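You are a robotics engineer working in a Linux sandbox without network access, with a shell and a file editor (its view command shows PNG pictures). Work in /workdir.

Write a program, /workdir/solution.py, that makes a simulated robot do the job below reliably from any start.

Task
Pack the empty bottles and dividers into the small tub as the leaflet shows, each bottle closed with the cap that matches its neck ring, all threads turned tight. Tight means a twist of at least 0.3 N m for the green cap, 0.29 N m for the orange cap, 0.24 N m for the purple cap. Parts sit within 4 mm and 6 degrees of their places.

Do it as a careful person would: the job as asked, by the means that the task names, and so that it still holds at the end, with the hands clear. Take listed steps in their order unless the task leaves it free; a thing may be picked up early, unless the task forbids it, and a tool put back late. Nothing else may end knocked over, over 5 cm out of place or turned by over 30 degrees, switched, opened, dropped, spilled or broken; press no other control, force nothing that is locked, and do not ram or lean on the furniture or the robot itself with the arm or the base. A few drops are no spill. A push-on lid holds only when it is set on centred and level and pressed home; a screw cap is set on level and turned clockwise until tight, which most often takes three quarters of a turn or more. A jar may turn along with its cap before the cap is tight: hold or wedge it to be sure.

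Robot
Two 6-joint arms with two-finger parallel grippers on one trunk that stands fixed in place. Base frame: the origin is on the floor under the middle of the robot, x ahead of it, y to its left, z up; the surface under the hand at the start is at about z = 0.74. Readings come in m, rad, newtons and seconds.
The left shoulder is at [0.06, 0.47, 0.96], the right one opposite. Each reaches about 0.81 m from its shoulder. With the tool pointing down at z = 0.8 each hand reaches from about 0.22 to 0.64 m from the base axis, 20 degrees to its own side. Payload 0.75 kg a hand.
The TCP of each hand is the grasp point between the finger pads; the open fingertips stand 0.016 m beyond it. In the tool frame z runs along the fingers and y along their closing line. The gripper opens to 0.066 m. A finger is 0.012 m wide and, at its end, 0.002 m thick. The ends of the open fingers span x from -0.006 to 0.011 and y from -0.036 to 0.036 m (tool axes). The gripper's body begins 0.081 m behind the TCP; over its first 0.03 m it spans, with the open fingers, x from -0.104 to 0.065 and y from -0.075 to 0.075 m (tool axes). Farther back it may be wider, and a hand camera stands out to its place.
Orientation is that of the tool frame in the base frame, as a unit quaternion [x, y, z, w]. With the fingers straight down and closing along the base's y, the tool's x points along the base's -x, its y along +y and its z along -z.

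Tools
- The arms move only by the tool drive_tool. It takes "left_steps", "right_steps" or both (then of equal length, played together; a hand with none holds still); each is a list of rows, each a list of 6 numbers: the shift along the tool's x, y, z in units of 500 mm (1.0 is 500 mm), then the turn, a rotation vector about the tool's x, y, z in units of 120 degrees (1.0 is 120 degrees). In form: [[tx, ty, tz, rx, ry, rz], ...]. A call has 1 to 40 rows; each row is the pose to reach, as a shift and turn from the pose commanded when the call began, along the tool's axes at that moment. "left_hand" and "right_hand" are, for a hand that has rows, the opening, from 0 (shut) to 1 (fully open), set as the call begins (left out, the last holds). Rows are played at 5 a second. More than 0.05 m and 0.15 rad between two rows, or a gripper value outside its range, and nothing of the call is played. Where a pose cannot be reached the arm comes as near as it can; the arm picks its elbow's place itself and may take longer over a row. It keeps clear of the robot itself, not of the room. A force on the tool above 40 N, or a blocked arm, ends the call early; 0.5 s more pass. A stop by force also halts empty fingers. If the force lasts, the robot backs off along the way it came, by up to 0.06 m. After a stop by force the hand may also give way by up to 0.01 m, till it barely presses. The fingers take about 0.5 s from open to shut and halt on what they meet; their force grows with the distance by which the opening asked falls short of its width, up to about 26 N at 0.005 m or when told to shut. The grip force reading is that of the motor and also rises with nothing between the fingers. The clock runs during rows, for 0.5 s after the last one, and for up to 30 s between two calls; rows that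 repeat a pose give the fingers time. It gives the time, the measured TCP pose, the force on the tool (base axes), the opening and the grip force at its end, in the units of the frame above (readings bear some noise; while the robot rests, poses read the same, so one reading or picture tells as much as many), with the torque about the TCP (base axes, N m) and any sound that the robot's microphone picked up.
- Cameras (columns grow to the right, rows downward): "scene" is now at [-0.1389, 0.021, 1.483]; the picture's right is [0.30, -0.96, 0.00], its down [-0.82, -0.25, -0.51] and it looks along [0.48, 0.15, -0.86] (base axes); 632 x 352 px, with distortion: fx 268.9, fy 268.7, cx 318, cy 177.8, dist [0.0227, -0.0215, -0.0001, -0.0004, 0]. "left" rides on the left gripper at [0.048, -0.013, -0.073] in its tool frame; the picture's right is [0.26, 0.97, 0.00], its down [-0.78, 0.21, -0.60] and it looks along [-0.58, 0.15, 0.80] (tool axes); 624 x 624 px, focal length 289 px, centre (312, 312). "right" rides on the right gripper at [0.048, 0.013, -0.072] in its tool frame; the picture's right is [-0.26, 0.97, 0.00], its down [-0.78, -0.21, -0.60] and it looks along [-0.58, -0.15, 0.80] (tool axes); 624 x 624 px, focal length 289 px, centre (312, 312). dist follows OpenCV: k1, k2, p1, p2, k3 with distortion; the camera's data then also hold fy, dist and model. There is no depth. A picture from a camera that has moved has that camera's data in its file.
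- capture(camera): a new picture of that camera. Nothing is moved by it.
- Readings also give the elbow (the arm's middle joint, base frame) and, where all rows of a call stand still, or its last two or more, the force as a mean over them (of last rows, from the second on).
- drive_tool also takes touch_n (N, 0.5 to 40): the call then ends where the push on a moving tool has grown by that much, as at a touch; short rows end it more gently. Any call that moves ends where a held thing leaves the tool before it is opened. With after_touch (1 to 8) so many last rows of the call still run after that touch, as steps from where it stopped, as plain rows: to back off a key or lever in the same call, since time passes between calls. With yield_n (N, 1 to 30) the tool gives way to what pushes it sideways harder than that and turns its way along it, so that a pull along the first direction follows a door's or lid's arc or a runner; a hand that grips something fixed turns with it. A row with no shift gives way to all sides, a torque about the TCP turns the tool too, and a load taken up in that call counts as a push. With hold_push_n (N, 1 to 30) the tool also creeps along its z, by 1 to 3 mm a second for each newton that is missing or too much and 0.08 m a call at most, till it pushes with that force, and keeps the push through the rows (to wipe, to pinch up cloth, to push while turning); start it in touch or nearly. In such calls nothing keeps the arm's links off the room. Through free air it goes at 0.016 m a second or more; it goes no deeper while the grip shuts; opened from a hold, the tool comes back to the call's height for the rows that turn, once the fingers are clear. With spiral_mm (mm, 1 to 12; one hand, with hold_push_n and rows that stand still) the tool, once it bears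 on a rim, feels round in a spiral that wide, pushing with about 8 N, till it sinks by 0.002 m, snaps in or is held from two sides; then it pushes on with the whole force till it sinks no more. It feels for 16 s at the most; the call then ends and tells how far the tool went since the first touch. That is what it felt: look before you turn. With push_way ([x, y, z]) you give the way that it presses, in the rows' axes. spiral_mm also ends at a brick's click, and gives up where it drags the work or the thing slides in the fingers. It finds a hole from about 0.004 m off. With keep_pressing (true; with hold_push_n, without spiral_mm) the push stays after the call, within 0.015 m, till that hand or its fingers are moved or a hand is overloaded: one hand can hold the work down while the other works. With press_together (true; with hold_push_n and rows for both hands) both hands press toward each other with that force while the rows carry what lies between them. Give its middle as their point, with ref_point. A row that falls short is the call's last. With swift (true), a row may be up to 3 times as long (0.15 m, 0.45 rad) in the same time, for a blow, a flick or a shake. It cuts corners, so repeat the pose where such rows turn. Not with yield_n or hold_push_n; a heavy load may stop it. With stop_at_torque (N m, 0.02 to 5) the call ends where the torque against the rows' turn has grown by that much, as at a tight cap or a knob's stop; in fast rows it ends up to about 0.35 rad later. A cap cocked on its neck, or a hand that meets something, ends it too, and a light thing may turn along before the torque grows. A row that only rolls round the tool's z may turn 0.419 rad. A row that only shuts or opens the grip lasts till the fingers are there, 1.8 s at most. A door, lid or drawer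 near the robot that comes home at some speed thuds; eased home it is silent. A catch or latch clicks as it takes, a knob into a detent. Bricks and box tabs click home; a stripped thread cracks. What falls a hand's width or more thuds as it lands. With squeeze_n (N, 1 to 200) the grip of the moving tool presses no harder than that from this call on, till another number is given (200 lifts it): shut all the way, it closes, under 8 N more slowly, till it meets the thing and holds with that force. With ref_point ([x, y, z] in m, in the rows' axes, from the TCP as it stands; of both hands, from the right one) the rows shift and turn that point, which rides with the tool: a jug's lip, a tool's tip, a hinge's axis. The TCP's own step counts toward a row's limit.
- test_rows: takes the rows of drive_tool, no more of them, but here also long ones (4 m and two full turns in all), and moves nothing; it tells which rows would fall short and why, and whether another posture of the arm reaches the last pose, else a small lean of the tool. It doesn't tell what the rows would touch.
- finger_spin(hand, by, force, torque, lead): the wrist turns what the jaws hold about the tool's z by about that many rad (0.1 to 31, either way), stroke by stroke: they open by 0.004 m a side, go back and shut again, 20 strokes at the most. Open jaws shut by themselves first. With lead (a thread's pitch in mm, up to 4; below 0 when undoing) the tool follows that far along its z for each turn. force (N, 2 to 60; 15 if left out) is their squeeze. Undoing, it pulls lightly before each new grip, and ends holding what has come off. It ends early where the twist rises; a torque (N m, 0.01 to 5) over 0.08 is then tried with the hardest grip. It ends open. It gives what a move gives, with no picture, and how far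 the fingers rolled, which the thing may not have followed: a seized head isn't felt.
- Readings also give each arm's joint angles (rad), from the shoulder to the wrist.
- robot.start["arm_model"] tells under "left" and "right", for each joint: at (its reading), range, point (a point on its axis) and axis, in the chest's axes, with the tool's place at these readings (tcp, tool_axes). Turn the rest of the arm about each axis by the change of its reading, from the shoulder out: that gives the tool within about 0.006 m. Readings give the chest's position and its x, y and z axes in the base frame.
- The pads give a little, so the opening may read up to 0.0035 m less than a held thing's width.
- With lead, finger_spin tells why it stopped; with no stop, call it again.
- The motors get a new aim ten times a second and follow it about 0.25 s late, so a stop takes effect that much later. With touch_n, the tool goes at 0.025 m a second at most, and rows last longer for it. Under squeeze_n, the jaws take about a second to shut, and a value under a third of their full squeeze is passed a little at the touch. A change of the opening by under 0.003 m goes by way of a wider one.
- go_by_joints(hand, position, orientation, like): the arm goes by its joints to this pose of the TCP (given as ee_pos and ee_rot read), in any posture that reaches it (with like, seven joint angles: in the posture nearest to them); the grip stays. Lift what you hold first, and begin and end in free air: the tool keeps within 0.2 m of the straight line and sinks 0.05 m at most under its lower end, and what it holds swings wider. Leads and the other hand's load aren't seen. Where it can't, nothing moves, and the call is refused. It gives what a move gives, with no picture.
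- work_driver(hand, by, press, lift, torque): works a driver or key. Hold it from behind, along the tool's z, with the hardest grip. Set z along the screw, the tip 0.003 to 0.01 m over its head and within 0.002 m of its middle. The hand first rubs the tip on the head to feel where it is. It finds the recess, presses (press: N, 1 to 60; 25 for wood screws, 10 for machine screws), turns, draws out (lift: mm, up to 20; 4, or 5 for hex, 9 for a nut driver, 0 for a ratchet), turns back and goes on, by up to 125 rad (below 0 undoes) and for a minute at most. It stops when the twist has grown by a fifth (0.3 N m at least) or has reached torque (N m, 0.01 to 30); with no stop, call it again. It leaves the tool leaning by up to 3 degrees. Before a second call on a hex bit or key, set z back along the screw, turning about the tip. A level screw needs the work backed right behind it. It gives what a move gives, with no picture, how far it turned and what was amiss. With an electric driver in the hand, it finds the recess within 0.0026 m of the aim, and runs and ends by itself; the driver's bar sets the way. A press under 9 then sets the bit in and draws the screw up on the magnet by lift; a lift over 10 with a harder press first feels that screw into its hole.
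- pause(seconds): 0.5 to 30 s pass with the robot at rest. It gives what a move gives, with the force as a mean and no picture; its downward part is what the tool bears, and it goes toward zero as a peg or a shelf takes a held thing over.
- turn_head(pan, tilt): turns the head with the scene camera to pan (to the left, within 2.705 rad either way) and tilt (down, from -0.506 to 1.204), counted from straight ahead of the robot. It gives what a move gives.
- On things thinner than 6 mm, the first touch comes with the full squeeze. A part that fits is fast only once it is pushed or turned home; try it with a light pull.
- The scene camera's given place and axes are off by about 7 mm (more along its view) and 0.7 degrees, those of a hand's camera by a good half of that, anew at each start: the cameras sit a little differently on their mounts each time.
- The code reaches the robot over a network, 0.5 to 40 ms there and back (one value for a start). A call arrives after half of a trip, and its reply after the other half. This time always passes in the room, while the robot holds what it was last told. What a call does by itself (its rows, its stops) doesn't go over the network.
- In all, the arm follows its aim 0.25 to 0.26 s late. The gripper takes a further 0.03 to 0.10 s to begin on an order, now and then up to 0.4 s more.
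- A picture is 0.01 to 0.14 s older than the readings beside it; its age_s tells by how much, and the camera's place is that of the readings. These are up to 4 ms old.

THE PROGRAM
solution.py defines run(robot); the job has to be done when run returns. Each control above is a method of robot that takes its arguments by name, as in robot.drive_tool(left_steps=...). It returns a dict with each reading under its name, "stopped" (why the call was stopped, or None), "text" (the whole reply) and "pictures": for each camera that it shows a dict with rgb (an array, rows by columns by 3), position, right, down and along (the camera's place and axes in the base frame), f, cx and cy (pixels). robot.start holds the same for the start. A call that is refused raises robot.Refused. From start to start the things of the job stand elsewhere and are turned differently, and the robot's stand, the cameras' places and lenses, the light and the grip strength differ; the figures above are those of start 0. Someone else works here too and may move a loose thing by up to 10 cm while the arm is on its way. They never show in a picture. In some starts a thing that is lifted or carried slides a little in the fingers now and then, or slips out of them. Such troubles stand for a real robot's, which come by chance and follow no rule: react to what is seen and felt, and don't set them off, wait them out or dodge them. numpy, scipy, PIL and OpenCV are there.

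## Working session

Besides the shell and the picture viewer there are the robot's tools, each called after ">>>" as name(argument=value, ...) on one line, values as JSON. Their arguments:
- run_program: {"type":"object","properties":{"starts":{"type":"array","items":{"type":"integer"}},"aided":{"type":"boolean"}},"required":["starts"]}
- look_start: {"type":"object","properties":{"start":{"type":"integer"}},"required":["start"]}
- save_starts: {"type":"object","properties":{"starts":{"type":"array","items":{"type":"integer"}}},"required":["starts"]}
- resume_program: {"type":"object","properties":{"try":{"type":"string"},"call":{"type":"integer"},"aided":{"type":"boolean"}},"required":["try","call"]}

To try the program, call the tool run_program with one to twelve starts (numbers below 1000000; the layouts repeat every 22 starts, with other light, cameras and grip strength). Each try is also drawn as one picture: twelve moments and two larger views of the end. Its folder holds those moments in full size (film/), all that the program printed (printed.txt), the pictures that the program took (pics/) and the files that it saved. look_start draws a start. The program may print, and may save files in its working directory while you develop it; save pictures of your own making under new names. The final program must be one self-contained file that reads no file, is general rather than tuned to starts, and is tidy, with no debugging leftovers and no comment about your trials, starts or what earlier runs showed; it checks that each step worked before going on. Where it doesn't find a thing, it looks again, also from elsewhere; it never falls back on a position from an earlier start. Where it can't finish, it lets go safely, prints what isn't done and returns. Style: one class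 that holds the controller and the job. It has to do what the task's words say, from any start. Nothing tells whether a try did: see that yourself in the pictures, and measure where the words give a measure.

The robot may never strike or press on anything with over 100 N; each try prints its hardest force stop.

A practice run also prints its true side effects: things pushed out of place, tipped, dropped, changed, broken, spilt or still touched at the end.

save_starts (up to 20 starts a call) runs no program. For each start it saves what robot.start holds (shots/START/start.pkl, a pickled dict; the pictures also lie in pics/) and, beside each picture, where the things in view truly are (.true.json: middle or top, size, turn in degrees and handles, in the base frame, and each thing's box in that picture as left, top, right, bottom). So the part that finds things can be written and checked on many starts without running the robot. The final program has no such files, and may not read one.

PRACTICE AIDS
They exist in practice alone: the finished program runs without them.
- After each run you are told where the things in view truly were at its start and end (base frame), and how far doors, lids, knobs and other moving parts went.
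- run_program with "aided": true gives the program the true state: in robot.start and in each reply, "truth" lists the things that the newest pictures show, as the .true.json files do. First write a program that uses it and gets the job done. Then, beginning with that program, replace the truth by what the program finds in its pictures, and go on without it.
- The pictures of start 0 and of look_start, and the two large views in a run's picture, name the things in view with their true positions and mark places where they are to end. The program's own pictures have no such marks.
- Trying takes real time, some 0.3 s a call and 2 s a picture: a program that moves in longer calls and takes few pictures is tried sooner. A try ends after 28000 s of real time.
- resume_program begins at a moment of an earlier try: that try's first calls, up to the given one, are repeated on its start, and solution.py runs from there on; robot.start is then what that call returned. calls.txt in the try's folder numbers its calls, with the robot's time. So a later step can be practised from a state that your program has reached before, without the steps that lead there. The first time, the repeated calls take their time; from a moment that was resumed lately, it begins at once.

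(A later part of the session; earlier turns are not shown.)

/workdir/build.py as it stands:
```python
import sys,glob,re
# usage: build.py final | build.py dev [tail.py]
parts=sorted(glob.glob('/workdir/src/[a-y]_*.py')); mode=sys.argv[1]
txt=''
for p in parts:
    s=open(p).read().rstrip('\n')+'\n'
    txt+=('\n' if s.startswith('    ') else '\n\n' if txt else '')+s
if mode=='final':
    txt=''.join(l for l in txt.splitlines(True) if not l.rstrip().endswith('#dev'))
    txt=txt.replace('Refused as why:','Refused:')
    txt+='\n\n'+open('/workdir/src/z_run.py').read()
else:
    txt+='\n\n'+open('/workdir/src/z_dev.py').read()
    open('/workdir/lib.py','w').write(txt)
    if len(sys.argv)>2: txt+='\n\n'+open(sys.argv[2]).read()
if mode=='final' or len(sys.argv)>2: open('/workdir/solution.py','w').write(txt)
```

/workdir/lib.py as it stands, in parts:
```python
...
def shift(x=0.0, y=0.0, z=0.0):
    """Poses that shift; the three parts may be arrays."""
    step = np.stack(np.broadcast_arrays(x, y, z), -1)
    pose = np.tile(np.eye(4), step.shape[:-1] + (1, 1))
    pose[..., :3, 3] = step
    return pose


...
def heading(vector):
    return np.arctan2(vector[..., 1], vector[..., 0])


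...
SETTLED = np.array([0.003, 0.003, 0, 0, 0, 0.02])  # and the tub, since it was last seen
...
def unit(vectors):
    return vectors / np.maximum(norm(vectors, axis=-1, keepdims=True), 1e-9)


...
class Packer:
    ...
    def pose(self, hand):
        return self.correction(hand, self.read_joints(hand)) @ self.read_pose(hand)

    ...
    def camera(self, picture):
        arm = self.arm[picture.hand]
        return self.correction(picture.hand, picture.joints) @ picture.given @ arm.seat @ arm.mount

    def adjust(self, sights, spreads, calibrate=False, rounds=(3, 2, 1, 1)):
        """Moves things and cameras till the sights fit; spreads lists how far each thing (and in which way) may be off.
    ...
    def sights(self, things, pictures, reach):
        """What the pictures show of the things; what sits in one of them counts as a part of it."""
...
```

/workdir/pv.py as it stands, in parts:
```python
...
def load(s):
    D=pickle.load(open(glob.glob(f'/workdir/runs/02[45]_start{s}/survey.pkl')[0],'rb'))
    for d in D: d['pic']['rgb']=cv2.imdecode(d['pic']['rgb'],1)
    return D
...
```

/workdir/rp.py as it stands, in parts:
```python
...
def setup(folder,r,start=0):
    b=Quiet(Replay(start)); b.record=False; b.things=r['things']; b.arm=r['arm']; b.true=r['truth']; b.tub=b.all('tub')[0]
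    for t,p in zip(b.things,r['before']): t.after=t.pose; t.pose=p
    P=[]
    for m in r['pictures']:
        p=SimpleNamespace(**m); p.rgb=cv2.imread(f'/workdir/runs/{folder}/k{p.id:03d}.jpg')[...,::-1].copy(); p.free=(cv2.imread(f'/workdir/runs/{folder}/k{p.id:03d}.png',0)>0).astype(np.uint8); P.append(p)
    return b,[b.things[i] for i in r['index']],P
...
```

```bash
cd /workdir && cat > endv.py <<'E'
import sys,numpy as np
np.set_printoptions(linewidth=200,suppress=True)
for l in open(sys.argv[1]):
    a,d,b=[np.array(p.split(),float) for p in l.split('|')]; d=d.reshape(3,3); b=b.reshape(6,2)
    dy=(d[:,2]-a[3]+45)%90-45; y=np.radians((a[3]+dy.sum()/4+90)%180-90); R=np.array([[np.cos(y),-np.sin(y)],[np.sin(y),np.cos(y)]])
    Q=(b-a[1:3])@R*1000; E=Q-np.c_[np.round(Q[:,0]/65.2)*65.2,np.sign(Q[:,1])*32.6]
    o=np.lexsort((Q[:,0],np.sign(Q[:,1])))
    print(int(a[0]),'L' if a[2]>0 else 'R','mean',E.mean(0).round(1),'div',((d[:,:2].mean(0)-a[1:3])@R*1000).round(1),E[o].round(1).tolist())
E
python3 endv.py end034.txt; cat ins.py ib.py ib2.py rp.py; for s in 100 104 106 103; do echo $s; grep capture runs/034_start$s/calls.txt | tail -32 | awk '{printf "%s ", $1}'; echo; done
```

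```text
100 R mean [0.4 0.6] div [ 0.3 -1.2] [[0.6, 0.4], [-0.1, -1.6], [0.9, 1.1], [1.4, 2.3], [-0.2, 0.6], [-0.2, 0.5]]
101 L mean [-0.3  1.9] div [-0.4  0.9] [[-1.7, 1.0], [-1.0, 2.7], [-0.0, 1.2], [-0.3, 2.0], [2.2, 2.2], [-0.8, 2.3]]
102 L mean [-1.1  0.9] div [-0.7 -0. ] [[-0.2, 0.1], [-1.5, 1.2], [-1.4, 2.0], [-1.4, 1.1], [0.5, 0.5], [-2.5, 0.7]]
103 L mean [0.2 0.4] div [-0.7  0. ] [[-0.5, 0.7], [0.6, 1.2], [0.2, -0.0], [-0.6, 0.9], [0.4, -0.8], [1.1, 0.6]]
104 R mean [ 1.9 -0.7] div [-0.1 -0.3] [[1.7, -1.8], [2.3, -2.7], [-0.3, -1.0], [2.1, 0.1], [3.1, 0.1], [2.3, 1.0]]
105 R mean [1.4 0.2] div [-0.1 -0.3] [[2.2, 0.3], [1.8, 0.4], [1.0, -0.4], [0.3, 0.9], [0.4, -0.4], [2.7, 0.6]]
106 R mean [2.5 0.9] div [ 1.  -0.2] [[1.9, 0.9], [3.8, 0.4], [2.6, 2.6], [2.4, 0.5], [2.0, 0.0], [2.6, 1.3]]
107 L mean [0.6 0.3] div [-0.2 -0.4] [[0.4, 1.3], [0.9, -0.1], [1.0, -0.5], [-1.4, 1.4], [1.3, 0.0], [1.4, -0.4]]
108 R mean [0.6 0.6] div [0.4 0.2] [[1.3, 0.4], [0.7, -0.1], [1.4, -0.0], [-0.1, 0.6], [-0.3, 1.0], [0.8, 2.0]]
109 L mean [1.  0.2] div [0.5 0.6] [[1.4, 0.6], [1.8, 0.1], [-0.1, -0.3], [0.7, 1.5], [1.7, -0.9], [0.4, 0.1]]
110 R mean [1.3 0.3] div [-0.3  0.1] [[1.2, -0.5], [2.2, -0.4], [-0.4, 1.3], [1.2, 0.5], [1.7, 1.9], [1.5, -0.8]]
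111 R mean [0.2 0.1] div [-0.9 -0.4] [[-1.9, 0.6], [0.3, -1.0], [0.5, 0.3], [0.8, 0.2], [0.3, -0.3], [1.4, 0.7]]
import sys,re,glob,numpy as np
# per inserted thing: number of hovers, est-true (tub frame) at the last hover, blocked lowers
for f in sorted(glob.glob('runs/'+sys.argv[1]+'/out.txt')):
    out=[];n=0;blocked=0;last=None
    for l in open(f):
        w=l.split()
        if len(w)<4: continue
        if w[2]=='hover':
            n+=1; m=re.search(r'in tub \[(.*?)\] true \[(.*?)\]',l)
            if m: last=np.array(m[1].split(),float)-np.array(m[2].split(),float); tilt=re.search(r'tilt (\d+)',l)[1]; kind=w[3][0]+w[4][0]
        if w[2]=='lower' and n and float(re.search(r'\[(.*?)\]',l[l.index('lower'):])[1].split()[2])<-4.5: blocked+=1
        if w[2]=='sits' and n:
            out.append(f'{kind}{n}{"!"*blocked}({last[0]:.0f},{last[1]:.0f},t{tilt})'); n=blocked=0
    if n: out.append(f'{kind}{n}{"!"*blocked} FAIL')
    print(f[9:-8],' '.join(out))
from rp import *
import glob
np.set_printoptions(precision=1,suppress=True,linewidth=200)
A=[]
for f in sorted(glob.glob('runs/0'+sys.argv[1])):
    f=f.split('/')[1]
    try: R=records(f)
    except Exception: continue
    R=[r for r in R if len(r['index'])==7]
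    if not R: continue
    r=R[-1]; T=r['truth']; things=[r['things'][i] for i in r['index']]; tub=things[0]
    u=[t for t in T if t['name'].endswith('tub')][0]; caps=[t for t in T if t['name'].endswith(' cap')]; D=[t for t in T if t['name'].endswith('divider')]
    C=np.array([c.pose[:3,3] for c in things[1:]]); TC=np.array([t['centre'] for t in caps])
    if len(TC)!=6: continue
    centre=np.mean([u['centre'][:2]]*2+[d['centre'][:2] for d in D],0) if len(D)==3 else u['centre'][:2]
    bias=np.r_[(C.mean(0)-tub.pose[:3,3])[:2]-(TC.mean(0)[:2]-centre),C[:,2].mean()-0.928]*1000
    s=np.sign(tub.pose[1,3]); A.append(np.r_[bias[0],s*bias[1],bias[2],s]); print(f,s,bias,len(r['pictures']),len(R))
A=np.array(A); print(A.mean(0),A.std(0)); print(np.corrcoef(A.T)*10)
from rp import *
import glob,lib,os
np.set_printoptions(precision=2,suppress=True,linewidth=200)
if not os.path.exists('/tmp/insp.pkl'):
    D=[]
    for f in sorted(glob.glob('runs/03[0-3]_*')):
        f=f.split('/')[1]
        try: R=[r for r in records(f) if len(r['index'])==7]
        except Exception: continue
        if R and len([t for t in R[-1]['truth'] if t['name'].endswith(' cap')])==6: D.append((f,R[-1]))
    pickle.dump(D,open('/tmp/insp.pkl','wb'))
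orig=lib.parts_of
def test(name,dz=0,grow=0,sz=0.001,capr=0):
    def parts(thing):
        P=orig(thing)
        if thing.kind=='tub':
            v=P[0][0].copy(); v[:,2]+=dz; v[:,:2]+=grow*np.sign(v[:,:2]); return [(v,None,0.006)]
        if thing.kind=='cap':
            v=P[0][0].copy(); v[:,:2]*=1+capr/CAP_RADIUS; return [(v,)+P[0][1:]]
        return P
    lib.parts_of=parts; A=[]; Q=[]
    for f,r in pickle.load(open('/tmp/insp.pkl','rb')):
        b,things,P=setup(f,r); T=r['truth']; tub=things[0]
        q=b.fit(things,P,lambda t: SETTLED if t is tub else [0.003,0.003,sz,0,0,0]); Q.append([q[0],np.mean(q[1:])])
        u=[t for t in T if t['name'].endswith('tub')][0]; TC=np.array([t['centre'] for t in T if t['name'].endswith(' cap')]); D=[t for t in T if t['name'].endswith('divider')]
        C=np.array([c.pose[:3,3] for c in things[1:]]); centre=np.mean([u['centre'][:2]]*2+[d['centre'][:2] for d in D],0) if len(D)==3 else u['centre'][:2]
        A.append(np.r_[np.r_[(C.mean(0)-tub.pose[:3,3])[:2]-(TC.mean(0)[:2]-centre),C[:,2].mean()-0.928]*1000,np.sign(tub.pose[1,3])])
    A=np.array(A); print(name,'L',A[A[:,3]>0,:3].mean(0),'R',A[A[:,3]<0,:3].mean(0),'rms',np.sqrt((A[:,:2]**2).sum(1).mean()).round(2),'max',norm(A[:,:2],axis=1).max().round(2),'q',np.mean(Q,0),flush=True)
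for a in eval(sys.argv[1]): test(str(a),**a)
# offline replay of recorded fits
import pickle,sys,copy
from pv import *
def records(folder):
    R=[]
    with open(f'/workdir/runs/{folder}/fits.pkl','rb') as f:
        while True:
            try: R.append(pickle.load(f))
            except EOFError: return R
def setup(folder,r,start=0):
    b=Quiet(Replay(start)); b.record=False; b.things=r['things']; b.arm=r['arm']; b.true=r['truth']; b.tub=b.all('tub')[0]
    for t,p in zip(b.things,r['before']): t.after=t.pose; t.pose=p
    P=[]
    for m in r['pictures']:
        p=SimpleNamespace(**m); p.rgb=cv2.imread(f'/workdir/runs/{folder}/k{p.id:03d}.jpg')[...,::-1].copy(); p.free=(cv2.imread(f'/workdir/runs/{folder}/k{p.id:03d}.png',0)>0).astype(np.uint8); P.append(p)
    return b,[b.things[i] for i in r['index']],P
def snap_cargo(b):
    for t in b.cargo(b.tub):
        s=invert(b.tub.pose)@t.pose
        if getattr(t,'seat',None) is not None: continue
        if t.kind=='divider': t.seat=flat(round(s[0,3]/RIB)*RIB,0,(t.sort=='short')*np.pi/2,0.052)
        else: t.seat=cell(t.sort,np.sign(s[1,3]))@(UPRIGHT if t.kind=='bottle' else shift(z=0.09))
        t.pose=b.tub.pose@t.seat
100
913 918 924 959 964 969 971 973 975 987 989 1004 1006 1018 1020 1035 1037 1050 1054 1058 1063 1065 1067 1069 1082 1084 1096 1100 1104 1109 1111 1113 
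104
1041 1046 1049 1086 1090 1095 1097 1099 1101 1114 1116 1128 1130 1145 1147 1161 1163 1177 1179 1191 1195 1199 1204 1206 1208 1210 1225 1229 1233 1238 1240 1242 
106
903 909 911 948 956 961 965 979 987 991 1028 1032 1037 1039 1041 1043 1057 1059 1074 1076 1090 1092 1105 1107 1119 1121 1129 1133 1137 1142 1144 1146 
103
855 861 867 902 908 913 917 927 932 938 972 976 979 982 984 986 1001 1003 1016 1018 1031 1033 1045 1047 1058 1060 1075 1080 1084 1089 1092 1094 
```

```bash
cd /workdir && cat src/c_pictures.py; sed -n 1,62p src/n_seeing.py
```

```text
# ---- Pictures ----
TINTS = {  # hue and its spread in degrees, and the saturation that counts in full
    'green': (76, 16, 0.3), 'orange': (17, 13, 0.35), 'purple': (276, 22, 0.22), 'blue': (227, 15, 0.35),
    'lime': (110, 65, 0.12), 'peach': (10, 42, 0.16), 'cherry': (325, 28, 0.1)}
LABELS = {'green': ('lime', -0.046, 0.027), 'orange': ('peach', -0.05, 0.026), 'purple': ('cherry', -0.018, 0.034)}
SURVEY = np.array([  # the left tool's place, yaw, pitch and roll for pictures of the whole table in many postures
    [0.49, 0.38, 0.98, -80, 60, 170], [0.31, 0.22, 1.08, -80, 50, 170], [0.45, 0.48, 1.02, -20, 50, 135],
    [0.33, 0.06, 1.02, -10, 20, -90], [0.54, 0.26, 1.06, -80, 40, -135], [0.25, 0.24, 1.00, -90, -30, 0],
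    [0.36, 0.30, 1.02, 0, 0, 0], [0.47, 0.26, 1.00, 80, 30, 170], [0.41, 0.20, 1.02, 80, 30, -170],
    [0.34, 0.02, 0.98, 30, 70, -135], [0.46, 0.38, 1.02, 90, -10, 135]])
FINGERTIP = 0.001 * np.array([  # the corners of an open finger's end, in the tool frame
    [8.6, 32.5, 16], [-1.4, 32.5, 16], [-11, 34.7, -15], [15.3, 45, -15]])
SURE = {'tub': 0.4, 'divider': 0.6, 'cap': 0.7, 'bottle': 0.52}  # the share of its edges by which a thing is known
STEP = 0.0005
ACROSS = STEP * np.arange(-36, 37)  # where a picture is sampled across an edge


def camera_pose(picture):
    pose = shift(*picture['position'])
    pose[:3, :3] = Rotation.from_matrix(np.array([picture[key] for key in ('right', 'down', 'along')]).T).as_matrix()
    return pose


def unit(vectors):
    return vectors / np.maximum(norm(vectors, axis=-1, keepdims=True), 1e-9)


def project(picture, points):
    local = (points - picture.pose[:3, 3]) @ picture.pose[:3, :3]
    return local[..., :2] / np.maximum(local[..., 2:], 1e-3) * picture.focal + picture.centre


def sample(image, pixels):
    """The image at pixels (rows x columns x 2), zero outside of it."""
    return cv2.remap(image, np.clip(pixels, -9, 9999).astype(np.float32), None, cv2.INTER_LINEAR)


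def free_of_fingers(picture, lens, opening):
    """A mask of the picture, zero where the hand's own fingers are."""
    view = SimpleNamespace(pose=lens, focal=picture.focal, centre=picture.centre)
    free = np.zeros(picture.rgb.shape[:2], np.uint8)
    free[2:-2, 2:-2] = 1
    finger = np.vstack([hand_balls(opening)[:45, :3], [0.028, opening / 2 + 0.045, -0.04]])
    for side in (1, -1):
        pixels = project(view, finger[finger[:, 2] > -0.06] * [1, side, 1])
        cv2.fillConvexPoly(free, cv2.convexHull(np.clip(pixels, -9999, 9999).astype(np.int32)), 0)
    return cv2.erode(free, np.ones((9, 9)))


def colours_at(picture, points):
    return sample(picture.rgb, project(picture, points)).astype(np.float32) * picture.gain


def chroma(colours):
    """Hue and saturation as one complex number."""
    red, green, blue = np.moveaxis(colours, -1, 0)
    return (red - (green + blue) / 2 + 0.866j * (green - blue)) / ((red + green + blue) / 3 + 10)


def tint(chromas, name):
    """How much of the named colour there is, from 0 to 1."""
    hue, spread, full = TINTS[name]
    strength = abs(chromas) + 1e-6
    off = (1 - (chromas * complex(np.exp(-1j * rad(hue)))).real / strength) / float(1 - np.cos(rad(spread)))
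    return np.minimum(strength / full, 1) * np.exp(-np.minimum(off * off, 20))


def hidden(eye, points, solids):
    """Which of the points lie behind one of the solids, taken as boxes."""
    behind = np.zeros(len(points), bool)
    for to_local, half, radius in solids:
        start, size = carry(to_local, eye[None]), half + [0.9 * radius, 0.9 * radius, 0]
        ends = (np.array([-size, size])[:, None] - start) / (carry(to_local, points) - start + 1e-9)
        behind |= np.maximum(ends.min(0).max(1), 0) < np.minimum(ends.max(0).min(1), 0.985)
    return behind


def cap_place(picture, ray):
    """Where a cap lies that is seen along this ray (in the camera's frame)."""
    way = picture.pose[:3, :3] @ ray
    return picture.pose[:3, 3] + way * (picture.pose[2, 3] - TABLE - CAP_HEIGHT / 2) / max(-way[2], 0.01)


def cap_blobs(picture):
    """Colour and ray of all that looks like a cap on the table."""
    colours = cv2.blur(picture.rgb, (3, 3)).astype(np.float32) * picture.gain
    chromas, blobs = chroma(colours), []
    for colour in COLUMNS:
        mask = cv2.morphologyEx((tint(chromas, colour) > 0.55).astype(np.uint8), cv2.MORPH_OPEN, np.ones((3, 3)))
        _, labels, stats, centres = cv2.connectedComponentsWithStats(mask)
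        for k in np.flatnonzero(stats[1:, 4] > 120) + 1:
            ray = unit(np.r_[(centres[k] - picture.centre) / picture.focal, 1])
            way, distance = picture.pose[:3, :3] @ ray, norm(cap_place(picture, ray) - picture.pose[:3, 3])
            area = CAP_RADIUS * (-np.pi * CAP_RADIUS * way[2] + 2 * CAP_HEIGHT * norm(way[:2]))
            if distance > 0.6 or not 0.7 < stats[k, 4] * ray[2] ** 3 * (distance / picture.focal) ** 2 / area < 1.35:
                continue
            blob = (labels == k).astype(np.uint8)
            around = (cv2.dilate(blob, np.ones((13, 13))) > cv2.dilate(blob, np.ones((7, 7))))
            if picture.free[around].all() and np.percentile(abs(chromas[around]), 80) < 0.16:
                blobs.append((colour, ray))
    return blobs


# ---- Outlines ----
def lathe(*profile):
    """Points on circles round the x axis, each given by its x and its radius."""
    angle = np.arange(24) * np.pi / 12
    return np.vstack([np.c_[0 * angle + x, radius * np.cos(angle), radius * np.sin(angle)] for x, radius in profile])


def corners(*half):
    return np.array(list(itertools.product((-1, 1), repeat=3))) * half


def parts_of(thing):
    """What shows of a thing: points, colour, and the width of the band through them (0 for their convex hull)."""
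    if thing.kind == 'tub':
        bend = [np.array([x, y]) * (0.094, 0.0615) + 0.006 * np.array([np.cos(angle), np.sin(angle)])
                for quarter, (x, y) in enumerate(((1, 1), (-1, 1), (-1, -1), (1, -1)))
                for angle in (quarter + np.array([0, 0.5, 1])) * np.pi / 2]
        return [(np.c_[bend, np.full(12, 0.088)], None, 0.006)]
    if thing.kind == 'fingers':
        return [(FINGERTIP * [1, side, 1], None, 0) for side in (1, -1)]
    if thing.kind == 'divider':
        return [(corners(DIVIDER_LENGTH[thing.sort] / 2, 0.002, DIVIDER_HEIGHT / 2), 'blue', 0)]
    if thing.kind == 'cap':
        return [(lathe((-0.0075, CAP_RADIUS), (0.0065, CAP_RADIUS), (0.0075, 0.0145))[:, ::-1], thing.sort, 0)]
    _, low, high = LABELS[thing.sort]
    body = lathe((-0.094, 0.022), (-0.088, 0.027), (0.032, 0.027), (0.045, 0.0245), (0.056, 0.02), (0.065, 0.014))
    neck = [(lathe((0.0805, 0.0135)), thing.sort, 0.003), (lathe((0.082, 0.0125), (0.094, 0.0125)), None, 0)]
    return neck if thing.place == 'tub' else neck + [(body, None, 0), (lathe((low, 0.0273), (high, 0.0273)), None, 0)]


def outline(vertices, eye, band):
    """Points along a band or round a hull as seen from the eye, the way along it and the way out across it."""
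    middle = vertices.mean(0)
    if not band:
        local = carry(rod(eye, middle, 0)[0], vertices)
        seen = local[:, :2] / np.maximum(local[:, 2:] + norm(middle - eye) / 2, 0.005)
        vertices = vertices[cv2.convexHull(seen.astype(np.float32), returnPoints=False)[:, 0]]
    sides = np.roll(vertices, -1, 0) - vertices
    ends = np.cumsum(norm(sides, axis=1))
    places = np.linspace(0, ends[-1], int(np.clip(ends[-1] / 0.006, 24, 90)), endpoint=False) + 0.001
    k = np.searchsorted(ends, places)
    along = unit(sides[k])
    points = vertices[k] + sides[k] - (ends[k] - places)[:, None] * along
    out = unit(np.cross(along, points - eye))
    return points, along, out * np.sign(((points - middle) * out).sum(1))[:, None]


def edge_strength(colours, colour, width):
    """For rows of colours across an edge or a band: how much each sample looks like it, from 0 to 1."""
    def at(values, offset, blur):
        values = ndimage.gaussian_filter1d(values, blur / STEP, axis=1, mode='nearest')
        return values[:, np.clip(np.arange(len(ACROSS)) + round(offset / STEP), 0, len(ACROSS) - 1)]

    light = np.log(colours + 25)
    if width:
        amount = tint(chroma(colours), colour) if colour else 5 * light.mean(-1)
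        inner, middle, outer = (at(amount, side * 0.9 * width, width / 4) for side in (-1, 0, 1))
        rise = np.maximum(middle - (inner + outer) / 2 - 0.25 * abs(inner - outer), 0)
        return rise / (rise + 0.4)
    step = norm(at(light, STEP, STEP) - at(light, -STEP, STEP), axis=-1)
    step /= step + 0.15
    if colour is None:
        return 0.6 * step
    amount = tint(chroma(colours), colour)
    return step * np.clip(1.5 * at(amount, -0.0015, STEP) - at(amount, 0.0015, STEP), 0, 1)


def trace_edges(part, thing, picture, solids):
    """Samples the picture across the edges that it should show of a thing itself or of a part that sits in it."""
    eye, found = (invert(part.pose) @ picture.pose)[:3, 3], []
    for vertices, colour, width in parts_of(part):
        if colour is None and part is not thing:
            continue
        points, along, out = outline(vertices, eye, width)
        world = carry(part.pose, points)
        seen = sample(picture.free, project(picture, world[None]))[0] > 0
        if colour and width:  # the far side of a ring is behind the neck
            seen &= (unit(points * [0, 1, 1]) * unit((eye - points) * [0, 1, 1])).sum(1) > -0.35
        seen[seen] = ~hidden(picture.pose[:3, 3], world[seen], solids + picture.other_arm)
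        if seen.any():
            rows = carry(part.pose, points[seen, None] + ACROSS[:, None] * out[seen, None])
            colours = sum(colours_at(picture, rows + offset * (along[seen] @ part.pose[:3, :3].T)[:, None])
                          for offset in (-0.001, 0, 0.001)) / 3
            strength = edge_strength(colours, colour, width) * sample(picture.free, project(picture, rows))
            found.append((points[seen], out[seen], strength, np.full(seen.sum(), colour is not None)))
    if not found:
        return None
    points, out, strength, tinted = map(np.concatenate, zip(*found))
    seat = invert(thing.pose) @ part.pose
    return SimpleNamespace(thing=thing, picture=picture, points=carry(seat, points), out=out @ seat[:3, :3].T,
                           strength=strength, tinted=tinted, play=0 if part is thing else PLAY[part.kind])


def best_shift(traces, spread, random):
    """The move of the thing, within about this spread, that lays its edges on the strongest ones in the pictures."""
    slopes = np.vstack([np.c_[trace.out, np.cross(trace.points, trace.out)] for trace in traces]) * spread / STEP
    strength = np.vstack([ndimage.uniform_filter1d(trace.strength, 1 + 2 * round(trace.play / STEP))
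                          * (1 + 300 * trace.play) for trace in traces])
    leaders, scatter, rows = np.zeros((1, 6)), 1.0, np.arange(len(slopes))
    for blur, count in ((4, 900), (3, 400), (2, 300), (1.5, 200)):
        table = np.pad(ndimage.gaussian_filter1d(strength, blur, axis=1, mode='constant'), ((0, 0), (1, 1)))
        others = leaders[random.integers(len(leaders), size=count)] + random.normal(0, scatter, (count, 6))
        moves = np.vstack([leaders, others]) * (np.asarray(spread) > 0)
        columns = np.clip(moves @ slopes.T + len(ACROSS) / 2 + 1, 0, len(ACROSS) + 1).astype(int)
        score = table[rows, columns].mean(1) * np.exp(-0.012 * (moves ** 2).sum(1))
        leaders, scatter = moves[np.argsort(-score)[:10]], scatter * 0.4
    return twist(leaders[0] * spread)


def sight_of(trace, reach):
    """Takes the strongest edge near each of the traced points as seen."""
    strength = trace.strength
    k = np.clip((strength * np.exp(-0.5 * (ACROSS / (reach + trace.play)) ** 2)).argmax(1), 2, len(ACROSS) - 3)
    rows = np.arange(len(k))
    k += np.array([strength[rows, k + j] for j in (-1, 0, 1)]).argmax(0) - 1
    before, peak, after = (strength[rows, k + j] for j in (-1, 0, 1))
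    offset = ACROSS[k] + STEP * np.clip(0.5 * (after - before) / np.maximum(2 * peak - before - after, 1e-6), -0.5, 0.5)
    to_camera = invert(trace.picture.pose) @ trace.thing.pose
    rays, out = unit(carry(to_camera, trace.points + offset[:, None] * trace.out)), trace.out @ to_camera[:3, :3].T
    trace.planes = unit(out - (out * rays).sum(1, keepdims=True) * rays)
    trace.weights = np.where(peak > 0.15, peak, 0) / (1 + (trace.play / 0.0007) ** 2)
    trace.match = (peak > 0.2) & (abs(offset) < 0.0015 + trace.play)
    trace.offset = offset  #dev
    return trace


def quality(sights):
    """The share of a thing's edges that were found; the coloured ones count as much as all the others."""
    if not sights:
        return 0.0
    match, tinted, out = map(np.concatenate, zip(*[(sight.match, sight.tinted, sight.out) for sight in sights]))
    if sights[0].thing.kind == 'tub':  # edges along it and across it must both show, and so must the necks in it
        weights = out.T[:2, None] ** 2 * np.array([tinted, ~tinted])
        necks = np.concatenate([np.ones(6)] + [sight.match for sight in sights if sight.play == PLAY['bottle']])
        return float(min(*(weights @ match / (weights.sum(-1) + 3)).max(1), necks.mean()))
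    counts = np.array([tinted.sum(), (~tinted).sum()])
    return float(np.average([match[tinted].sum(), match[~tinted].sum()] / (counts + 3), weights=np.minimum(counts, 12)))
    # ---- Looking ----

    def snap(self, hand):
        """A picture from the hand's camera, with what stands in its way."""
        shot, arm = self.robot.capture(camera=hand)['pictures'][hand], self.arm[hand]
        for side in SIDE:
            self.holds(side)
        picture = SimpleNamespace(
            hand=hand, rgb=shot['rgb'], focal=shot['f'], centre=np.array([shot['cx'], shot['cy']]) - 0.5, gain=arm.gain,
            given=camera_pose(shot), joints=self.read_joints(hand), other_arm=self.arm_solids(OTHER[hand]))
        picture.pose = self.camera(picture)
        picture.free = free_of_fingers(picture, arm.lens @ arm.seat, self.width(hand))
        self.keep(picture)  #dev
        return picture

    def camera(self, picture):
        arm = self.arm[picture.hand]
        return self.correction(picture.hand, picture.joints) @ picture.given @ arm.seat @ arm.mount

    def adjust(self, sights, spreads, calibrate=False, rounds=(3, 2, 1, 1)):
        """Moves things and cameras till the sights fit; spreads lists how far each thing (and in which way) may be off.

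        A sight tells, for points of a thing, the planes through the camera in which they were seen.
        """
        things, pictures = ([*{id(item): item for item in (getattr(sight, key) for sight in sights)}.values()]
                            for key in ('thing', 'picture'))
        row = {id(item): 6 * k for k, item in enumerate(things + pictures)}
        arms = {hand: 6 * len(row) + 12 * k for k, hand in enumerate(SIDE)}
        scale = np.concatenate([spreads(thing) for thing in things] + [CAMERA_SPREAD] * len(pictures)
                               + [ARM_SPREAD * calibrate] * 2)
        values, starts = np.zeros(len(scale)), [thing.pose for thing in things]
        for hand, k in arms.items():
            values[k:k + 12] = np.r_[self.arm[hand].offset, untwist(self.arm[hand].mount)]
        for picture in pictures:
            picture.pose = self.camera(picture)
        for slack in rounds:
            matrix, pull = np.zeros((len(scale),) * 2), np.zeros(len(scale))
            effects = {id(picture): calibrate and self.arm_effect(picture) for picture in pictures}
            for sight in sights:
                to_camera = invert(sight.picture.pose) @ sight.thing.pose
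                points, normals = carry(to_camera, sight.points), sight.planes @ to_camera[:3, :3]
                error = (points * sight.planes).sum(1)
                camera = -np.c_[sight.planes, np.cross(points, sight.planes)]
                slopes = np.c_[normals, np.cross(sight.points, normals), camera,
                               camera @ effects[id(sight.picture)] if calibrate else np.zeros((len(error), 12))]
                blur = 0.0004 + 0.002 * norm(points, axis=1)
                weights = sight.weights / (blur ** 2 + (error / slack) ** 2)
                index = np.r_[row[id(sight.thing)] + np.arange(6), row[id(sight.picture)] + np.arange(6),
                              arms[sight.picture.hand] + np.arange(12)]
                matrix[np.ix_(index, index)] += slopes.T @ (weights[:, None] * slopes)
                pull[index] -= slopes.T @ (weights * error)
            values += scale * np.linalg.solve(scale[:, None] * matrix * scale + np.eye(len(scale)),
                                              scale * pull - values / np.where(scale > 0, scale, 1))
            for hand, k in arms.items():
                self.arm[hand].offset, self.arm[hand].mount = values[k:k + 6].copy(), twist(values[k + 6:k + 12])
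            for thing, start in sorted(zip(things, starts), key=lambda pair: pair[0] is not self.tub):
                self.move(thing, start @ twist(values[row[id(thing)]:][:6]))
            for picture in pictures:
                picture.pose = self.camera(picture) @ twist(values[row[id(picture)]:][:6])

    def arm_effect(self, picture):
        """How the camera moves, in its own frame, with the arm's joint offsets and with its mount."""
```

```bash
cd /workdir && cat src/b_things.py; cat src/z_dev.py
```

```text
# ---- The things ----
TABLE = 0.74
RIM, FLOOR = 0.09, 0.004  # heights on the tub
TUB_HALF = np.array([0.103, 0.0705])
WALL = np.array([0.0975, 0.065])  # middle of the tub's walls
CELL = np.array([0.0652, 0.0326])
RIB = 0.0326
DIVIDER_LENGTH, DIVIDER_HEIGHT = {'long': 0.189, 'short': 0.124}, 0.096
RACK_PITCH, RACK_FLOOR = 0.0355, 0.008
BOTTLE_HALF, BOTTLE_RADIUS = 0.094, 0.027  # a bottle's x runs from its middle to its neck
CAP_RADIUS, CAP_HEIGHT = 0.0155, 0.015
LEAFLET_HALF = 0.21
COLUMNS = ('green', 'orange', 'purple')  # the leaflet's order, from one end of the tub to the other
TIGHT = {'green': 0.30, 'orange': 0.29, 'purple': 0.24}
HELD = {  # how far a thing may be off in the fingers, along and about its own axes
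    'divider': np.array([0.003, 0.001, 0.003, 0.004, 0.035, 0.004]),
    'bottle': np.array([0.003, 0.0015, 0.005, 0, 0.05, 0.015]),
    'cap': np.array([0.003, 0.001, 0.0012, 0, 0, 0])}
SLIPS = [(0, 0), (0, 0.006), (0.1, 0), (-0.1, 0), (0.22, 0), (-0.22, 0)]  # how it may have pivoted and slid there
SETTLED = np.array([0.003, 0.003, 0, 0, 0, 0.02])  # and the tub, since it was last seen
PLAY = {'divider': 0.0005, 'bottle': 0.0035, 'cap': 0.0035}  # of what sits in the tub
PADDLE_HEIGHT, PADDLE_WIDTH, PADDLE_PLAY = 0.155, 0.034, 0.92  # of the fingers among the necks
FEEL = 0.001 * np.array([  # where, round the place that is seen, a part feels for its way in
    [0, 0], [0.9, 0], [-0.5, 0.8], [-0.5, -0.8], [0.9, 1.4], [0.9, -1.4], [-1.6, 0], [2, 0]])
WAIST = 0.117  # the height at which a bottle in the tub can be gripped from the side
UPRIGHT = turn(1, -np.pi / 2)


def make(kind, sort, place='lost', pose=None):
    """A thing; place is a word for where it is, seat the pose in the tub's frame where it belongs."""
    return SimpleNamespace(kind=kind, sort=sort, place=place, pose=pose, seat=None, twist=0.0)


def resting(kind, place):
    """The pose of a thing that lies at this place (x, y, yaw) on the table."""
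    return flat(*place, TABLE + {'bottle': BOTTLE_RADIUS, 'cap': CAP_HEIGHT / 2}.get(kind, 0))


def cell(colour, row):
    """Where the middle of a bottle belongs, in the tub's frame."""
    return shift((COLUMNS.index(colour) - 1) * CELL[0], row * CELL[1], FLOOR + BOTTLE_HALF)


def mouth(bottle):
    return (bottle.pose @ [BOTTLE_HALF, 0, 0, 1])[:3]


def freedom(thing, slide, spin):
    """How far, along and about its own axes, a thing that rests on something may be off."""
    if thing.kind == 'bottle' and thing.pose[2, 0] > 0.7:
        return np.array([0, slide, slide, 0, 0, 0])
    return np.array([slide, slide, 0, 0, 0, spin * (thing.kind != 'cap')])


def solids_of(thing):
    pose = thing.pose
    if thing.kind == 'leaflet':
        return [block(pose @ turn(1, 0.2) @ shift(0.1, 0, 0.18), [0.1, LEAFLET_HALF, 0.2])]
    if thing.kind == 'tub':
        return [block(pose @ shift(*side * (WALL + 0.002) * axis, RIM / 2), [*np.where(axis, 0.004, TUB_HALF), RIM / 2])
                for side in (1, -1) for axis in np.eye(2)]
    if thing.kind == 'divider':
        return [block(pose, [DIVIDER_LENGTH[thing.sort] / 2, 0.003, DIVIDER_HEIGHT / 2])]
    if thing.kind == 'rack':
        return [block(pose @ shift(z=0.012), [0.036, 0.052, 0.012])]
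    if thing.kind == 'cap':
        return [block(pose, [0, 0, CAP_HEIGHT / 2], CAP_RADIUS)]
    return [rod(*carry(pose, np.outer(ends, X)), radius)
            for ends, radius in (((-0.094, 0.045), 0.028), ((0.045, 0.06), 0.023), ((0.06, 0.094), 0.015))]


def balls_of(thing):
    """Balls (x, y, z, radius, in its own frame) that outline a thing."""
    if thing.kind == 'divider':
        half = DIVIDER_LENGTH[thing.sort] / 2
        return np.array([[x, 0, z, 0.003] for x in np.linspace(-half, half, 11) for z in (-0.045, 0, 0.045)])
    if thing.kind == 'rack':
        return np.stack(grid(np.linspace(-0.026, 0.026, 4), np.linspace(-0.042, 0.042, 5), 0.012, 0.012), -1)
    if thing.kind == 'cap':
        return np.array([[0.009 * np.cos(a), 0.009 * np.sin(a), 0, 0.007] for a in np.arange(6) * np.pi / 3])
    body = [[x, 0, 0, 0.028] for x in np.linspace(-0.068, 0.035, 6)]
    return np.array(body + [[0.06, 0, 0, 0.018], [0.08, 0, 0, 0.015]])


def placed_balls(thing, pose):
    balls = balls_of(thing)
    return np.c_[carry(pose, balls[:, :3]), balls[:, 3]]


def tub_room(places, balls):
    """For places of the tub (x, y, yaw), the room to the nearest of the balls, seen from above."""
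    room, cos, sin = np.full(places.shape[:-1], 1.0), np.cos(places[..., 2]), np.sin(places[..., 2])
    for x, y, _, radius in balls:
        dx, dy = x - places[..., 0], y - places[..., 1]
        a, b = abs(cos * dx + sin * dy) - TUB_HALF[0] - 0.004, abs(cos * dy - sin * dx) - TUB_HALF[1]
        room = np.minimum(room, np.hypot(np.maximum(a, 0), np.maximum(b, 0)) + np.minimum(np.maximum(a, b), 0) - radius)
    return room


def place_of(pose):
    """x, y and yaw of a level pose."""
    return np.array([pose[0, 3], pose[1, 3], heading(pose[:3, 0])])


def above(poses, *heights):
    """Paths (n x steps) that pass each of the poses at these heights over it."""
    return shift(z=np.array(heights)) @ poses[:, None]


def distance(pose, other):
    """How far two poses are apart; a turn counts by what it does at 0.1 m."""
    return norm(untwist(invert(pose) @ other) * [1, 1, 1, 0.1, 0.1, 0.1])


# ---- Grasps ----
def squared(hold, grasp):
    """The pose in the tool's frame that the pads leave to a thing: it can only slide and pivot between them."""
    return twist(untwist(hold @ grasp) * [1, 0, 1, 0, 1, 0]) @ invert(grasp)


def grasps_of(poses, cost, opening, width, rise):
    """Tool poses in a thing's frame (sorts x variants; the variants of a sort hold it alike) and their cost;
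    the opening to come with, the least and most width when it is held, and how far it is lifted."""
    return SimpleNamespace(poses=poses, cost=cost, opening=opening, width=width, rise=rise)


def body_grasps():
    along, pitch, roll = grid([-0.04, -0.005], rad([-45, -30, -15, 0, 15, 30, 45]), [0, np.pi])
    poses, lean = shift(along) @ tool(0, pitch, roll) @ shift(z=-0.003), rad([0, -10, 10, -20, 20])
    cost = ((pitch / 0.5) ** 2 + 15 * abs(along) + 2 * (roll > 0))[:, None] + (lean / 0.2) ** 2
    return grasps_of(turn(0, lean) @ poses[:, None], cost, FULL_OPENING, (0.045, 0.06), 0.09)


def neck_grasps():
    pitch, lean = rad([[30], [20], [40]]), rad([0, -15, 15, -30, 30])
    cost = 20 * (pitch - rad(30)) ** 2 + (lean / 0.3) ** 2
    return grasps_of(turn(0, lean) @ shift(0.086) @ tool(np.pi, pitch), cost, 0.046, (0.017, 0.027), 0.13)


def cap_grasps(pitches):
    pitch, yaw = np.meshgrid(rad(pitches), rad(np.arange(0, 360, 15)), indexing='ij')
    poses = shift(z=0.004) @ tool(yaw, pitch) @ shift(-0.002 * np.sin(pitch), 0, -0.008)
    return grasps_of(poses, (rad(pitches) / 0.6) ** 2, 0.046, (0.026, 0.034), 0.09)


def divider_grasps(places, rise):
    """Pinches of the top edge at these places along it."""
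    along, pitch, roll = grid(places, rad(np.arange(-50, 51, 10)), [0, np.pi])
    poses = shift(along, 0, DIVIDER_HEIGHT / 2 - 0.016) @ tool(0, pitch, roll) @ shift(z=-0.012)
    return grasps_of(poses[:, None], (pitch / 0.6) ** 2, 0.02, (0.001, 0.006), rise)


def wall_grasps():
    """Pinches of the tub's wall at its rim."""
    poses, cost = [], []
    for quarter in range(4):
        depth = WALL[1 - quarter % 2]
        along, pitch, roll = grid([-0.04, 0.04] if quarter % 2 else [-0.066, 0, 0.066],
                                  rad([-50, -35, -20, 0, 20, 35, 50]), [0, np.pi])
        pinch = turn(2, quarter * np.pi / 2) @ shift(along, depth, RIM - 0.009)
        poses.append(pinch @ tool(0, pitch, roll) @ shift(z=-0.007))
        cost.append((pitch / 0.5) ** 2 + 400 * (along ** 2 + depth ** 2))
    return grasps_of(np.vstack(poses), np.concatenate(cost), 0.024, (0.001, 0.012), 0)
import pickle, time, os, traceback
np.set_printoptions(precision=4,suppress=True,linewidth=220)
COL={'lime':'green','peach':'orange','cherry':'purple'}
def from_truth(t):
    w=t['name'].split(); c=t['centre']; yaw=rad(t['yaw']); kind=w[-1]
    if kind=='tub': return kind,'small',flat(c[0],c[1],yaw,c[2]-0.045)
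    if kind=='bottle': return kind,COL[w[1]],flat(c[0],c[1],yaw-np.pi/2,c[2]+(0.001 if t['tilt']>80 else 0))@turn(1,rad(t['tilt']-90))
    return kind,w[0],flat(c[0],c[1],yaw,c[2]+(0.0005 if kind=='cap' else 0))
def short(x):
    if isinstance(x,(float,np.floating)): return f'{x:.4g}'
    if isinstance(x,(list,tuple,np.ndarray)): return '['+' '.join(f'{v:.1f}' if isinstance(x,np.ndarray) and abs(x).max()>3.2 else short(v) for v in x)+']'
    return str(x)
class Dev(Packer):
    calls=0; kept=0; true=None; record=True
    def __init__(self,robot):
        if not robot.start.get('pictures') or 'left' not in robot.start['pictures']:
            robot.start['pictures']=pickle.load(open('/workdir/shots/0/start.pkl','rb'))['pictures']
        super().__init__(robot)
    def note(self,*a):
        with open('out.txt','a') as f: print(f"[{self.calls} t={self.state.get('clock')}]",*map(short,a),file=f)
    def keep(self,picture):
        self.kept+=1; picture.id=self.kept
        if self.record: cv2.imwrite(f'k{self.kept:03d}.jpg',picture.rgb[...,::-1],[1,95]); cv2.imwrite(f'k{self.kept:03d}.png',picture.free*255)
    def fit(self,things,pictures,spreads):
        before=[t.pose for t in self.things]; index=[i for t in things for i,u in enumerate(self.things) if u is t]
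        r=super().fit(things,pictures,spreads)
        if self.record and self.capper:
            P=[{k:v for k,v in vars(p).items() if k not in('rgb','free')} for p in pictures]
            with open('fits.pkl','ab') as f: pickle.dump(dict(call=self.calls,things=self.things,before=before,index=index,pictures=P,spreads=[spreads(t) for t in things],arm=self.arm,shown=r,truth=self.true,tool={h:self.pose(h) for h in SIDE}),f)
        return r
    def trace(self,hand,tag=''):
        s=self.state; extra=[l for l in s['text'].split('\n') if not l.startswith(('left_','right_','chest','head','clock')) and 'joints allow' not in l and not l.startswith(('stops so far','stopped in'))]
        if s['stopped'] or extra: self.note('!!',hand,s['stopped'],*extra,[f.name for f in traceback.extract_stack()[-6:-1]])
        with open('trace.txt','a') as f: print(self.calls,s['clock'],hand[0],tag,self.pose(hand)[:3,3],(self.miss(hand)*1000).round(1),'q',self.joints(hand).round(2),'F',s[hand+'_force'],'T',s[hand+'_ft_torque'],'w',self.width(hand),file=f)
    def truths(self,thing,p):
        T=[t for t in self.true or [] if from_truth(t)[:2]==(thing.kind,thing.sort)]
        return min(T,key=lambda t:norm(from_truth(t)[2][:3,3]-p[:3,3]),default=None)
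    def tell(self,thing,tag='',*a):
        h=next((h for h in SIDE if self.arm[h].held is thing),None); p=self.pose(h)@self.arm[h].hold if h and tag!='held' else thing.pose
        t=self.truths(thing,p); more=[]
        if t:
            T=from_truth(t)[2]; more=['| err',(p-T)[:3,3]*1000,'tilt',t['tilt']]; tt=self.truths(self.tub,self.tub.pose)
            if thing is self.tub: more+=['yaw',np.degrees(wrap(place_of(p)[2]-place_of(T)[2],np.pi))]
            elif tt and norm((p-self.tub.pose)[:2,3])<0.13:
                U=from_truth(tt)[2]; U=U@turn(2,np.pi*(U[:3,0]@self.tub.pose[:3,0]<0))
                more+=['in tub',(invert(self.tub.pose)@p)[:3,3]*1000,'true',(invert(U)@T)[:3,3]*1000]
        self.note(tag,thing.kind,thing.sort,f'k{self.kept}',*a,*more)
    def yaws(self):
        c=self.pose(self.capper)[:3,3]; T=[min([t for t in self.true or [] if t['name'].endswith(k)],key=lambda t:norm(np.array(t['centre'][:2])-c[:2]),default=None) for k in('cap','bottle')]
        return 'cap/bottle yaw %s %s wrist %.0f'%(*[t and t['yaw'] for t in T],np.degrees(self.wrist()))
    def truth_world(self,truth):
        self.things=[make(k,s,'rack' if k=='divider' else 'table',p) for k,s,p in map(from_truth,truth)]
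        self.tub=self.all('tub')[0]; D=self.all('divider')
        self.rack=make('rack','wooden','table',flat(*np.mean([d.pose[:2,3] for d in D],0),heading(D[0].pose[:3,0]),TABLE)); self.things.append(self.rack)
    def checkpoint(self,name):
        d={k:v for k,v in self.__dict__.items() if k not in('robot','state','last_sights')}
        pickle.dump(d,open(f'cp_{name}.pkl','wb')); self.note('checkpoint',name,'call',self.calls,'cpu',time.process_time(),'wall',time.strftime('%H:%M:%S'))
    def restore(self,path):
        self.__dict__.update(pickle.load(open(path,'rb')))
class Counting:
    def __init__(s,robot,owner): s.r=robot; s.o=owner; s.Refused=robot.Refused; s.start=robot.start
    def __getattr__(s,k):
        f=getattr(s.r,k)
        def g(**a):
            r=f(**a); s.o.calls+=1; s.o.true=r.get('truth') or s.o.true; return r
        return g
def dev_run(robot,cls,main):
    b=cls(robot); b.robot=Counting(robot,b)
    try: main(b)
    except Exception: b.note(traceback.format_exc())
    b.note('cpu',time.process_time())
def which_start():
    return int(os.getcwd().rstrip('/').split('start')[-1].split('_')[0])
```

```bash
cd /workdir && python3 build.py dev >/dev/null; ls -la /tmp/insp.pkl; grep -n "CAMERA_SPREAD =" -A2 src/*.py; cat > ib3.py <<'E'
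from rp import *
import lib
np.set_printoptions(precision=1,suppress=True,linewidth=200)
D=pickle.load(open('/tmp/insp.pkl','rb'))
def truth_rel(r):
    T=r['truth']; u=[t for t in T if t['name'].endswith('tub')][0]; TC=np.array([t['centre'] for t in T if t['name'].endswith(' cap')]); D=[t for t in T if t['name'].endswith('divider')]
    return TC.mean(0)[:2]-u['centre'][:2]
if __name__=='__main__':
  A=[]
  for f,r in D:
    b,things,P=setup(f,r); tub=things[0]; start=[t.after for t in b.things]; row=[]
    for sel in [P]+[[p] for p in P]:
        for t,p in zip(b.things,start): t.pose=p
        for t in things[1:]: t.pose=shift(z=0.928-t.pose[2,3])@t.pose
        for p in sel: p.pose=b.camera(p)
        sp=lambda t: SETTLED if t is tub else [0.003,0.003,0,0,0,0]
        for reach in (0.003,0.002,0.0012,0.0012): b.adjust(b.sights(things,sel,reach),sp)
        e=(np.mean([c.pose[:2,3] for c in things[1:]],0)-tub.pose[:2,3]-truth_rel(r))*1000
        if sel is P: row.append(e); continue
        v=unit((tub.pose-sel[0].pose)[:2,3]); row.append(np.array([e@v,np.cross(np.r_[v,0],np.r_[e,0])[2]])); A.append([np.sign(tub.pose[1,3]),len(row)-2,*row[-1],np.degrees(heading(np.r_[v,0]))])
    print(f[4:],'L' if tub.pose[1,3]>0 else 'R',*row,flush=True)
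  A=np.array(A)
  for s in(1,-1):
    for k in range(5):
        B=A[(A[:,0]==s)&(A[:,1]==k)]; print(s,k,len(B),B[:,2:].mean(0),B[:,2:].std(0))
E
time python3 ib3.py
```

```text
-rw-r--r-- 1 agent agent 725171 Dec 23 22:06 /tmp/insp.pkl
src/a_geometry.py:28:CAMERA_SPREAD = np.repeat([0.001, 0.004], 3)  # and what then remains unknown of a camera's pose
src/a_geometry.py-29-
src/a_geometry.py-30-
start18 R [ 0.5 -1.4] [-1.7  0.2] [-0.9 -0.3] [-3.  -0.8] [-4.  -0.5]
start20 R [-1.1 -1.3] [-3.1 -0.5] [-3.6 -1.9] [-3.8 -0.9] [-3.5  1.5]
start21 L [-0.9  0.1] [-3.5  0.4] [-2.8 -0.2] [-3.6 -0.6] [-2.3  0.4]
start22 R [-0.7 -1. ] [-3.5 -0.2] [-2.7 -1.2] [-3.3 -0.3] [-3.6 -0.3]
start29 L [-0.7 -0.4] [-4.7  0.4] [-3.5  0.4] [-2.4 -0.3] [-1.9 -0.8]
start30 L [-1.2 -0. ] [-3.9  0.7] [-2.9 -1.6] [-2.8 -0. ] [-2.6  0.1]
start31 R [-0.4 -1.4] [-2.1 -0.4] [-1.8 -1.2] [-2.9 -0.8] [-3.8  0.1]
start34 R [-0.5 -1.2] [-2.4 -0.6] [-2.9 -0.7] [-3.5 -1. ] [-3.5  0.6]
start37 L [-1.1 -0.3] [-3.5 -1.4] [-2.5 -0.7] [-3.6 -0.9] [-3.2 -0.1]
start19 L [-1.9 -0.4] [-5.6  1.2] [ 4.5 -6.9] [-3.7 -1.7] [-4.6 -0.8] [-3.  -0.3]
start35 L [-1.3 -0.6] [-5.4  0.9] [-4.2 -0.2] [-3.1 -1.3] [-3.8 -1. ] [-3.5  0.1]
start45 R [-0.3 -0.1] [-3.4 -0. ] [-3.8  0.1] [-1.9 -0. ] [-3.1  0.3] [-2.9  0.1]
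start46 R [-0.6 -1.4] [-2.5  0.2] [-3.2 -1.4] [-1.8 -1.7] [-3.4 -0.3] [-4.3  0. ]
start48 L [-1.1 -0.2] [-3.7 -0. ] [-3.5 -0.6] [-2.8 -1.5] [-3.7 -0.6] [-4.3  0.5]
start54 R [ 0.2 -0.4] [-3.1  0.1] [-2.4  0.3] [-1.9 -0.9] [-2.1 -0.5] [-2.5 -0.9]
start58 L [-0.4 -0.5] [-2.8 -0.4] [-3.3  0.6] [-3.8 -0.1] [-3.4  0.7] [-1.6  0.3]
start60 R [-0.6  0.3] [-4.   0.3] [-3.7  0.4] [-3.9 -0.2] [-3.3 -0.1] [-2.8  0.2]
start61 R [-1.  0.] [-3.8 -0.4] [-3.5 -0.6] [-2.5 -0.9] [-3.2  0.3] [-2.2  0.7]
start66 R [-1.6 -0.9] [-2.9 -1. ] [-4.7 -1.5] [-3.1 -1.6] [-3.6  0.5] [-3.5  1. ]
start69 L [-0.8 -0.3] [-3.8 -0.1] [-4.   0.1] [-2.9 -0.9] [-3.3 -0.3] [-2.2  0. ]
start71 R [-0.5  0. ] [-3.3 -0.1] [-4.8 -0.2] [-1.7 -0.4] [-2.7  0.5] [-3.1  0.1]
start72 L [-0.9 -1.3] [-5.   0.1] [-4.2 -0.5] [-2.1 -0.4] [-3.9 -1.2] [-4.  -0.5]
start74 L [-0.4  0.3] [-4.8  0.5] [-4.  -0.9] [-3.5 -1.1] [-3.1  0.4] [-2.2  0.8]
start75 R [-0.8 -1.4] [-2.2 -0. ] [-2.3 -0.7] [-2.6 -1.8] [-3.9 -0.9] [-3.9  0.9]
start77 R [-0.1 -0.8] [-3.7  0.9] [-2.8 -0.8] [-1.2 -1.4] [-3.5 -1.4] [-2.8  0.2]
start78 R [-0.8 -1.3] [-2.1 -0.6] [-2.7 -1. ] [-2.6 -1.7] [-3.7 -0.8] [-3.9  0.2]
start81 L [-0.1 -0.9] [-3.1 -1.1] [-3.9 -1.2] [-2.4 -0.2] [-2.7 -0.4] [-3.  -0.6]
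start84 R [ 0.2 -0.2] [-2.7 -0.4] [-3.2  0.4] [-1.8  0.3] [-2.9 -0.7] [-3.  -0.9]
start87 L [-1.5 -0.3] [-5.4  1.2] [-4.5 -0.7] [-3.3 -1. ] [-4.  -0.5] [-3.8  0.6]
1 0 13 [-4.2  0.2 42.9] [0.9 0.8 6.8]
1 1 13 [-3.  -1.  34.1] [ 2.2  1.8 98.3]
1 2 13 [ -3.1  -0.8 -93.8] [ 0.5  0.5 29.1]
1 3 13 [ -3.3  -0.3 -25.8] [ 0.7  0.6 34.1]
1 4 9 [-3.1  0.1 25. ] [0.9 0.5 1. ]
-1 0 16 [ -2.9  -0.2 -84.9] [ 0.7  0.4 20.8]
-1 1 16 [ -3.1  -0.6 -35. ] [1.  0.7 5.9]
-1 2 16 [ -2.6  -0.9 -10.5] [ 0.8  0.6 31. ]
-1 3 16 [-3.4 -0.1 57.6] [ 0.4  0.7 35.3]
-1 4 11 [ -3.2   0.1 109.2] [0.6 0.6 0.8]
real	1m2.858s
user	1m2.683s
sys	0m0.156s
```

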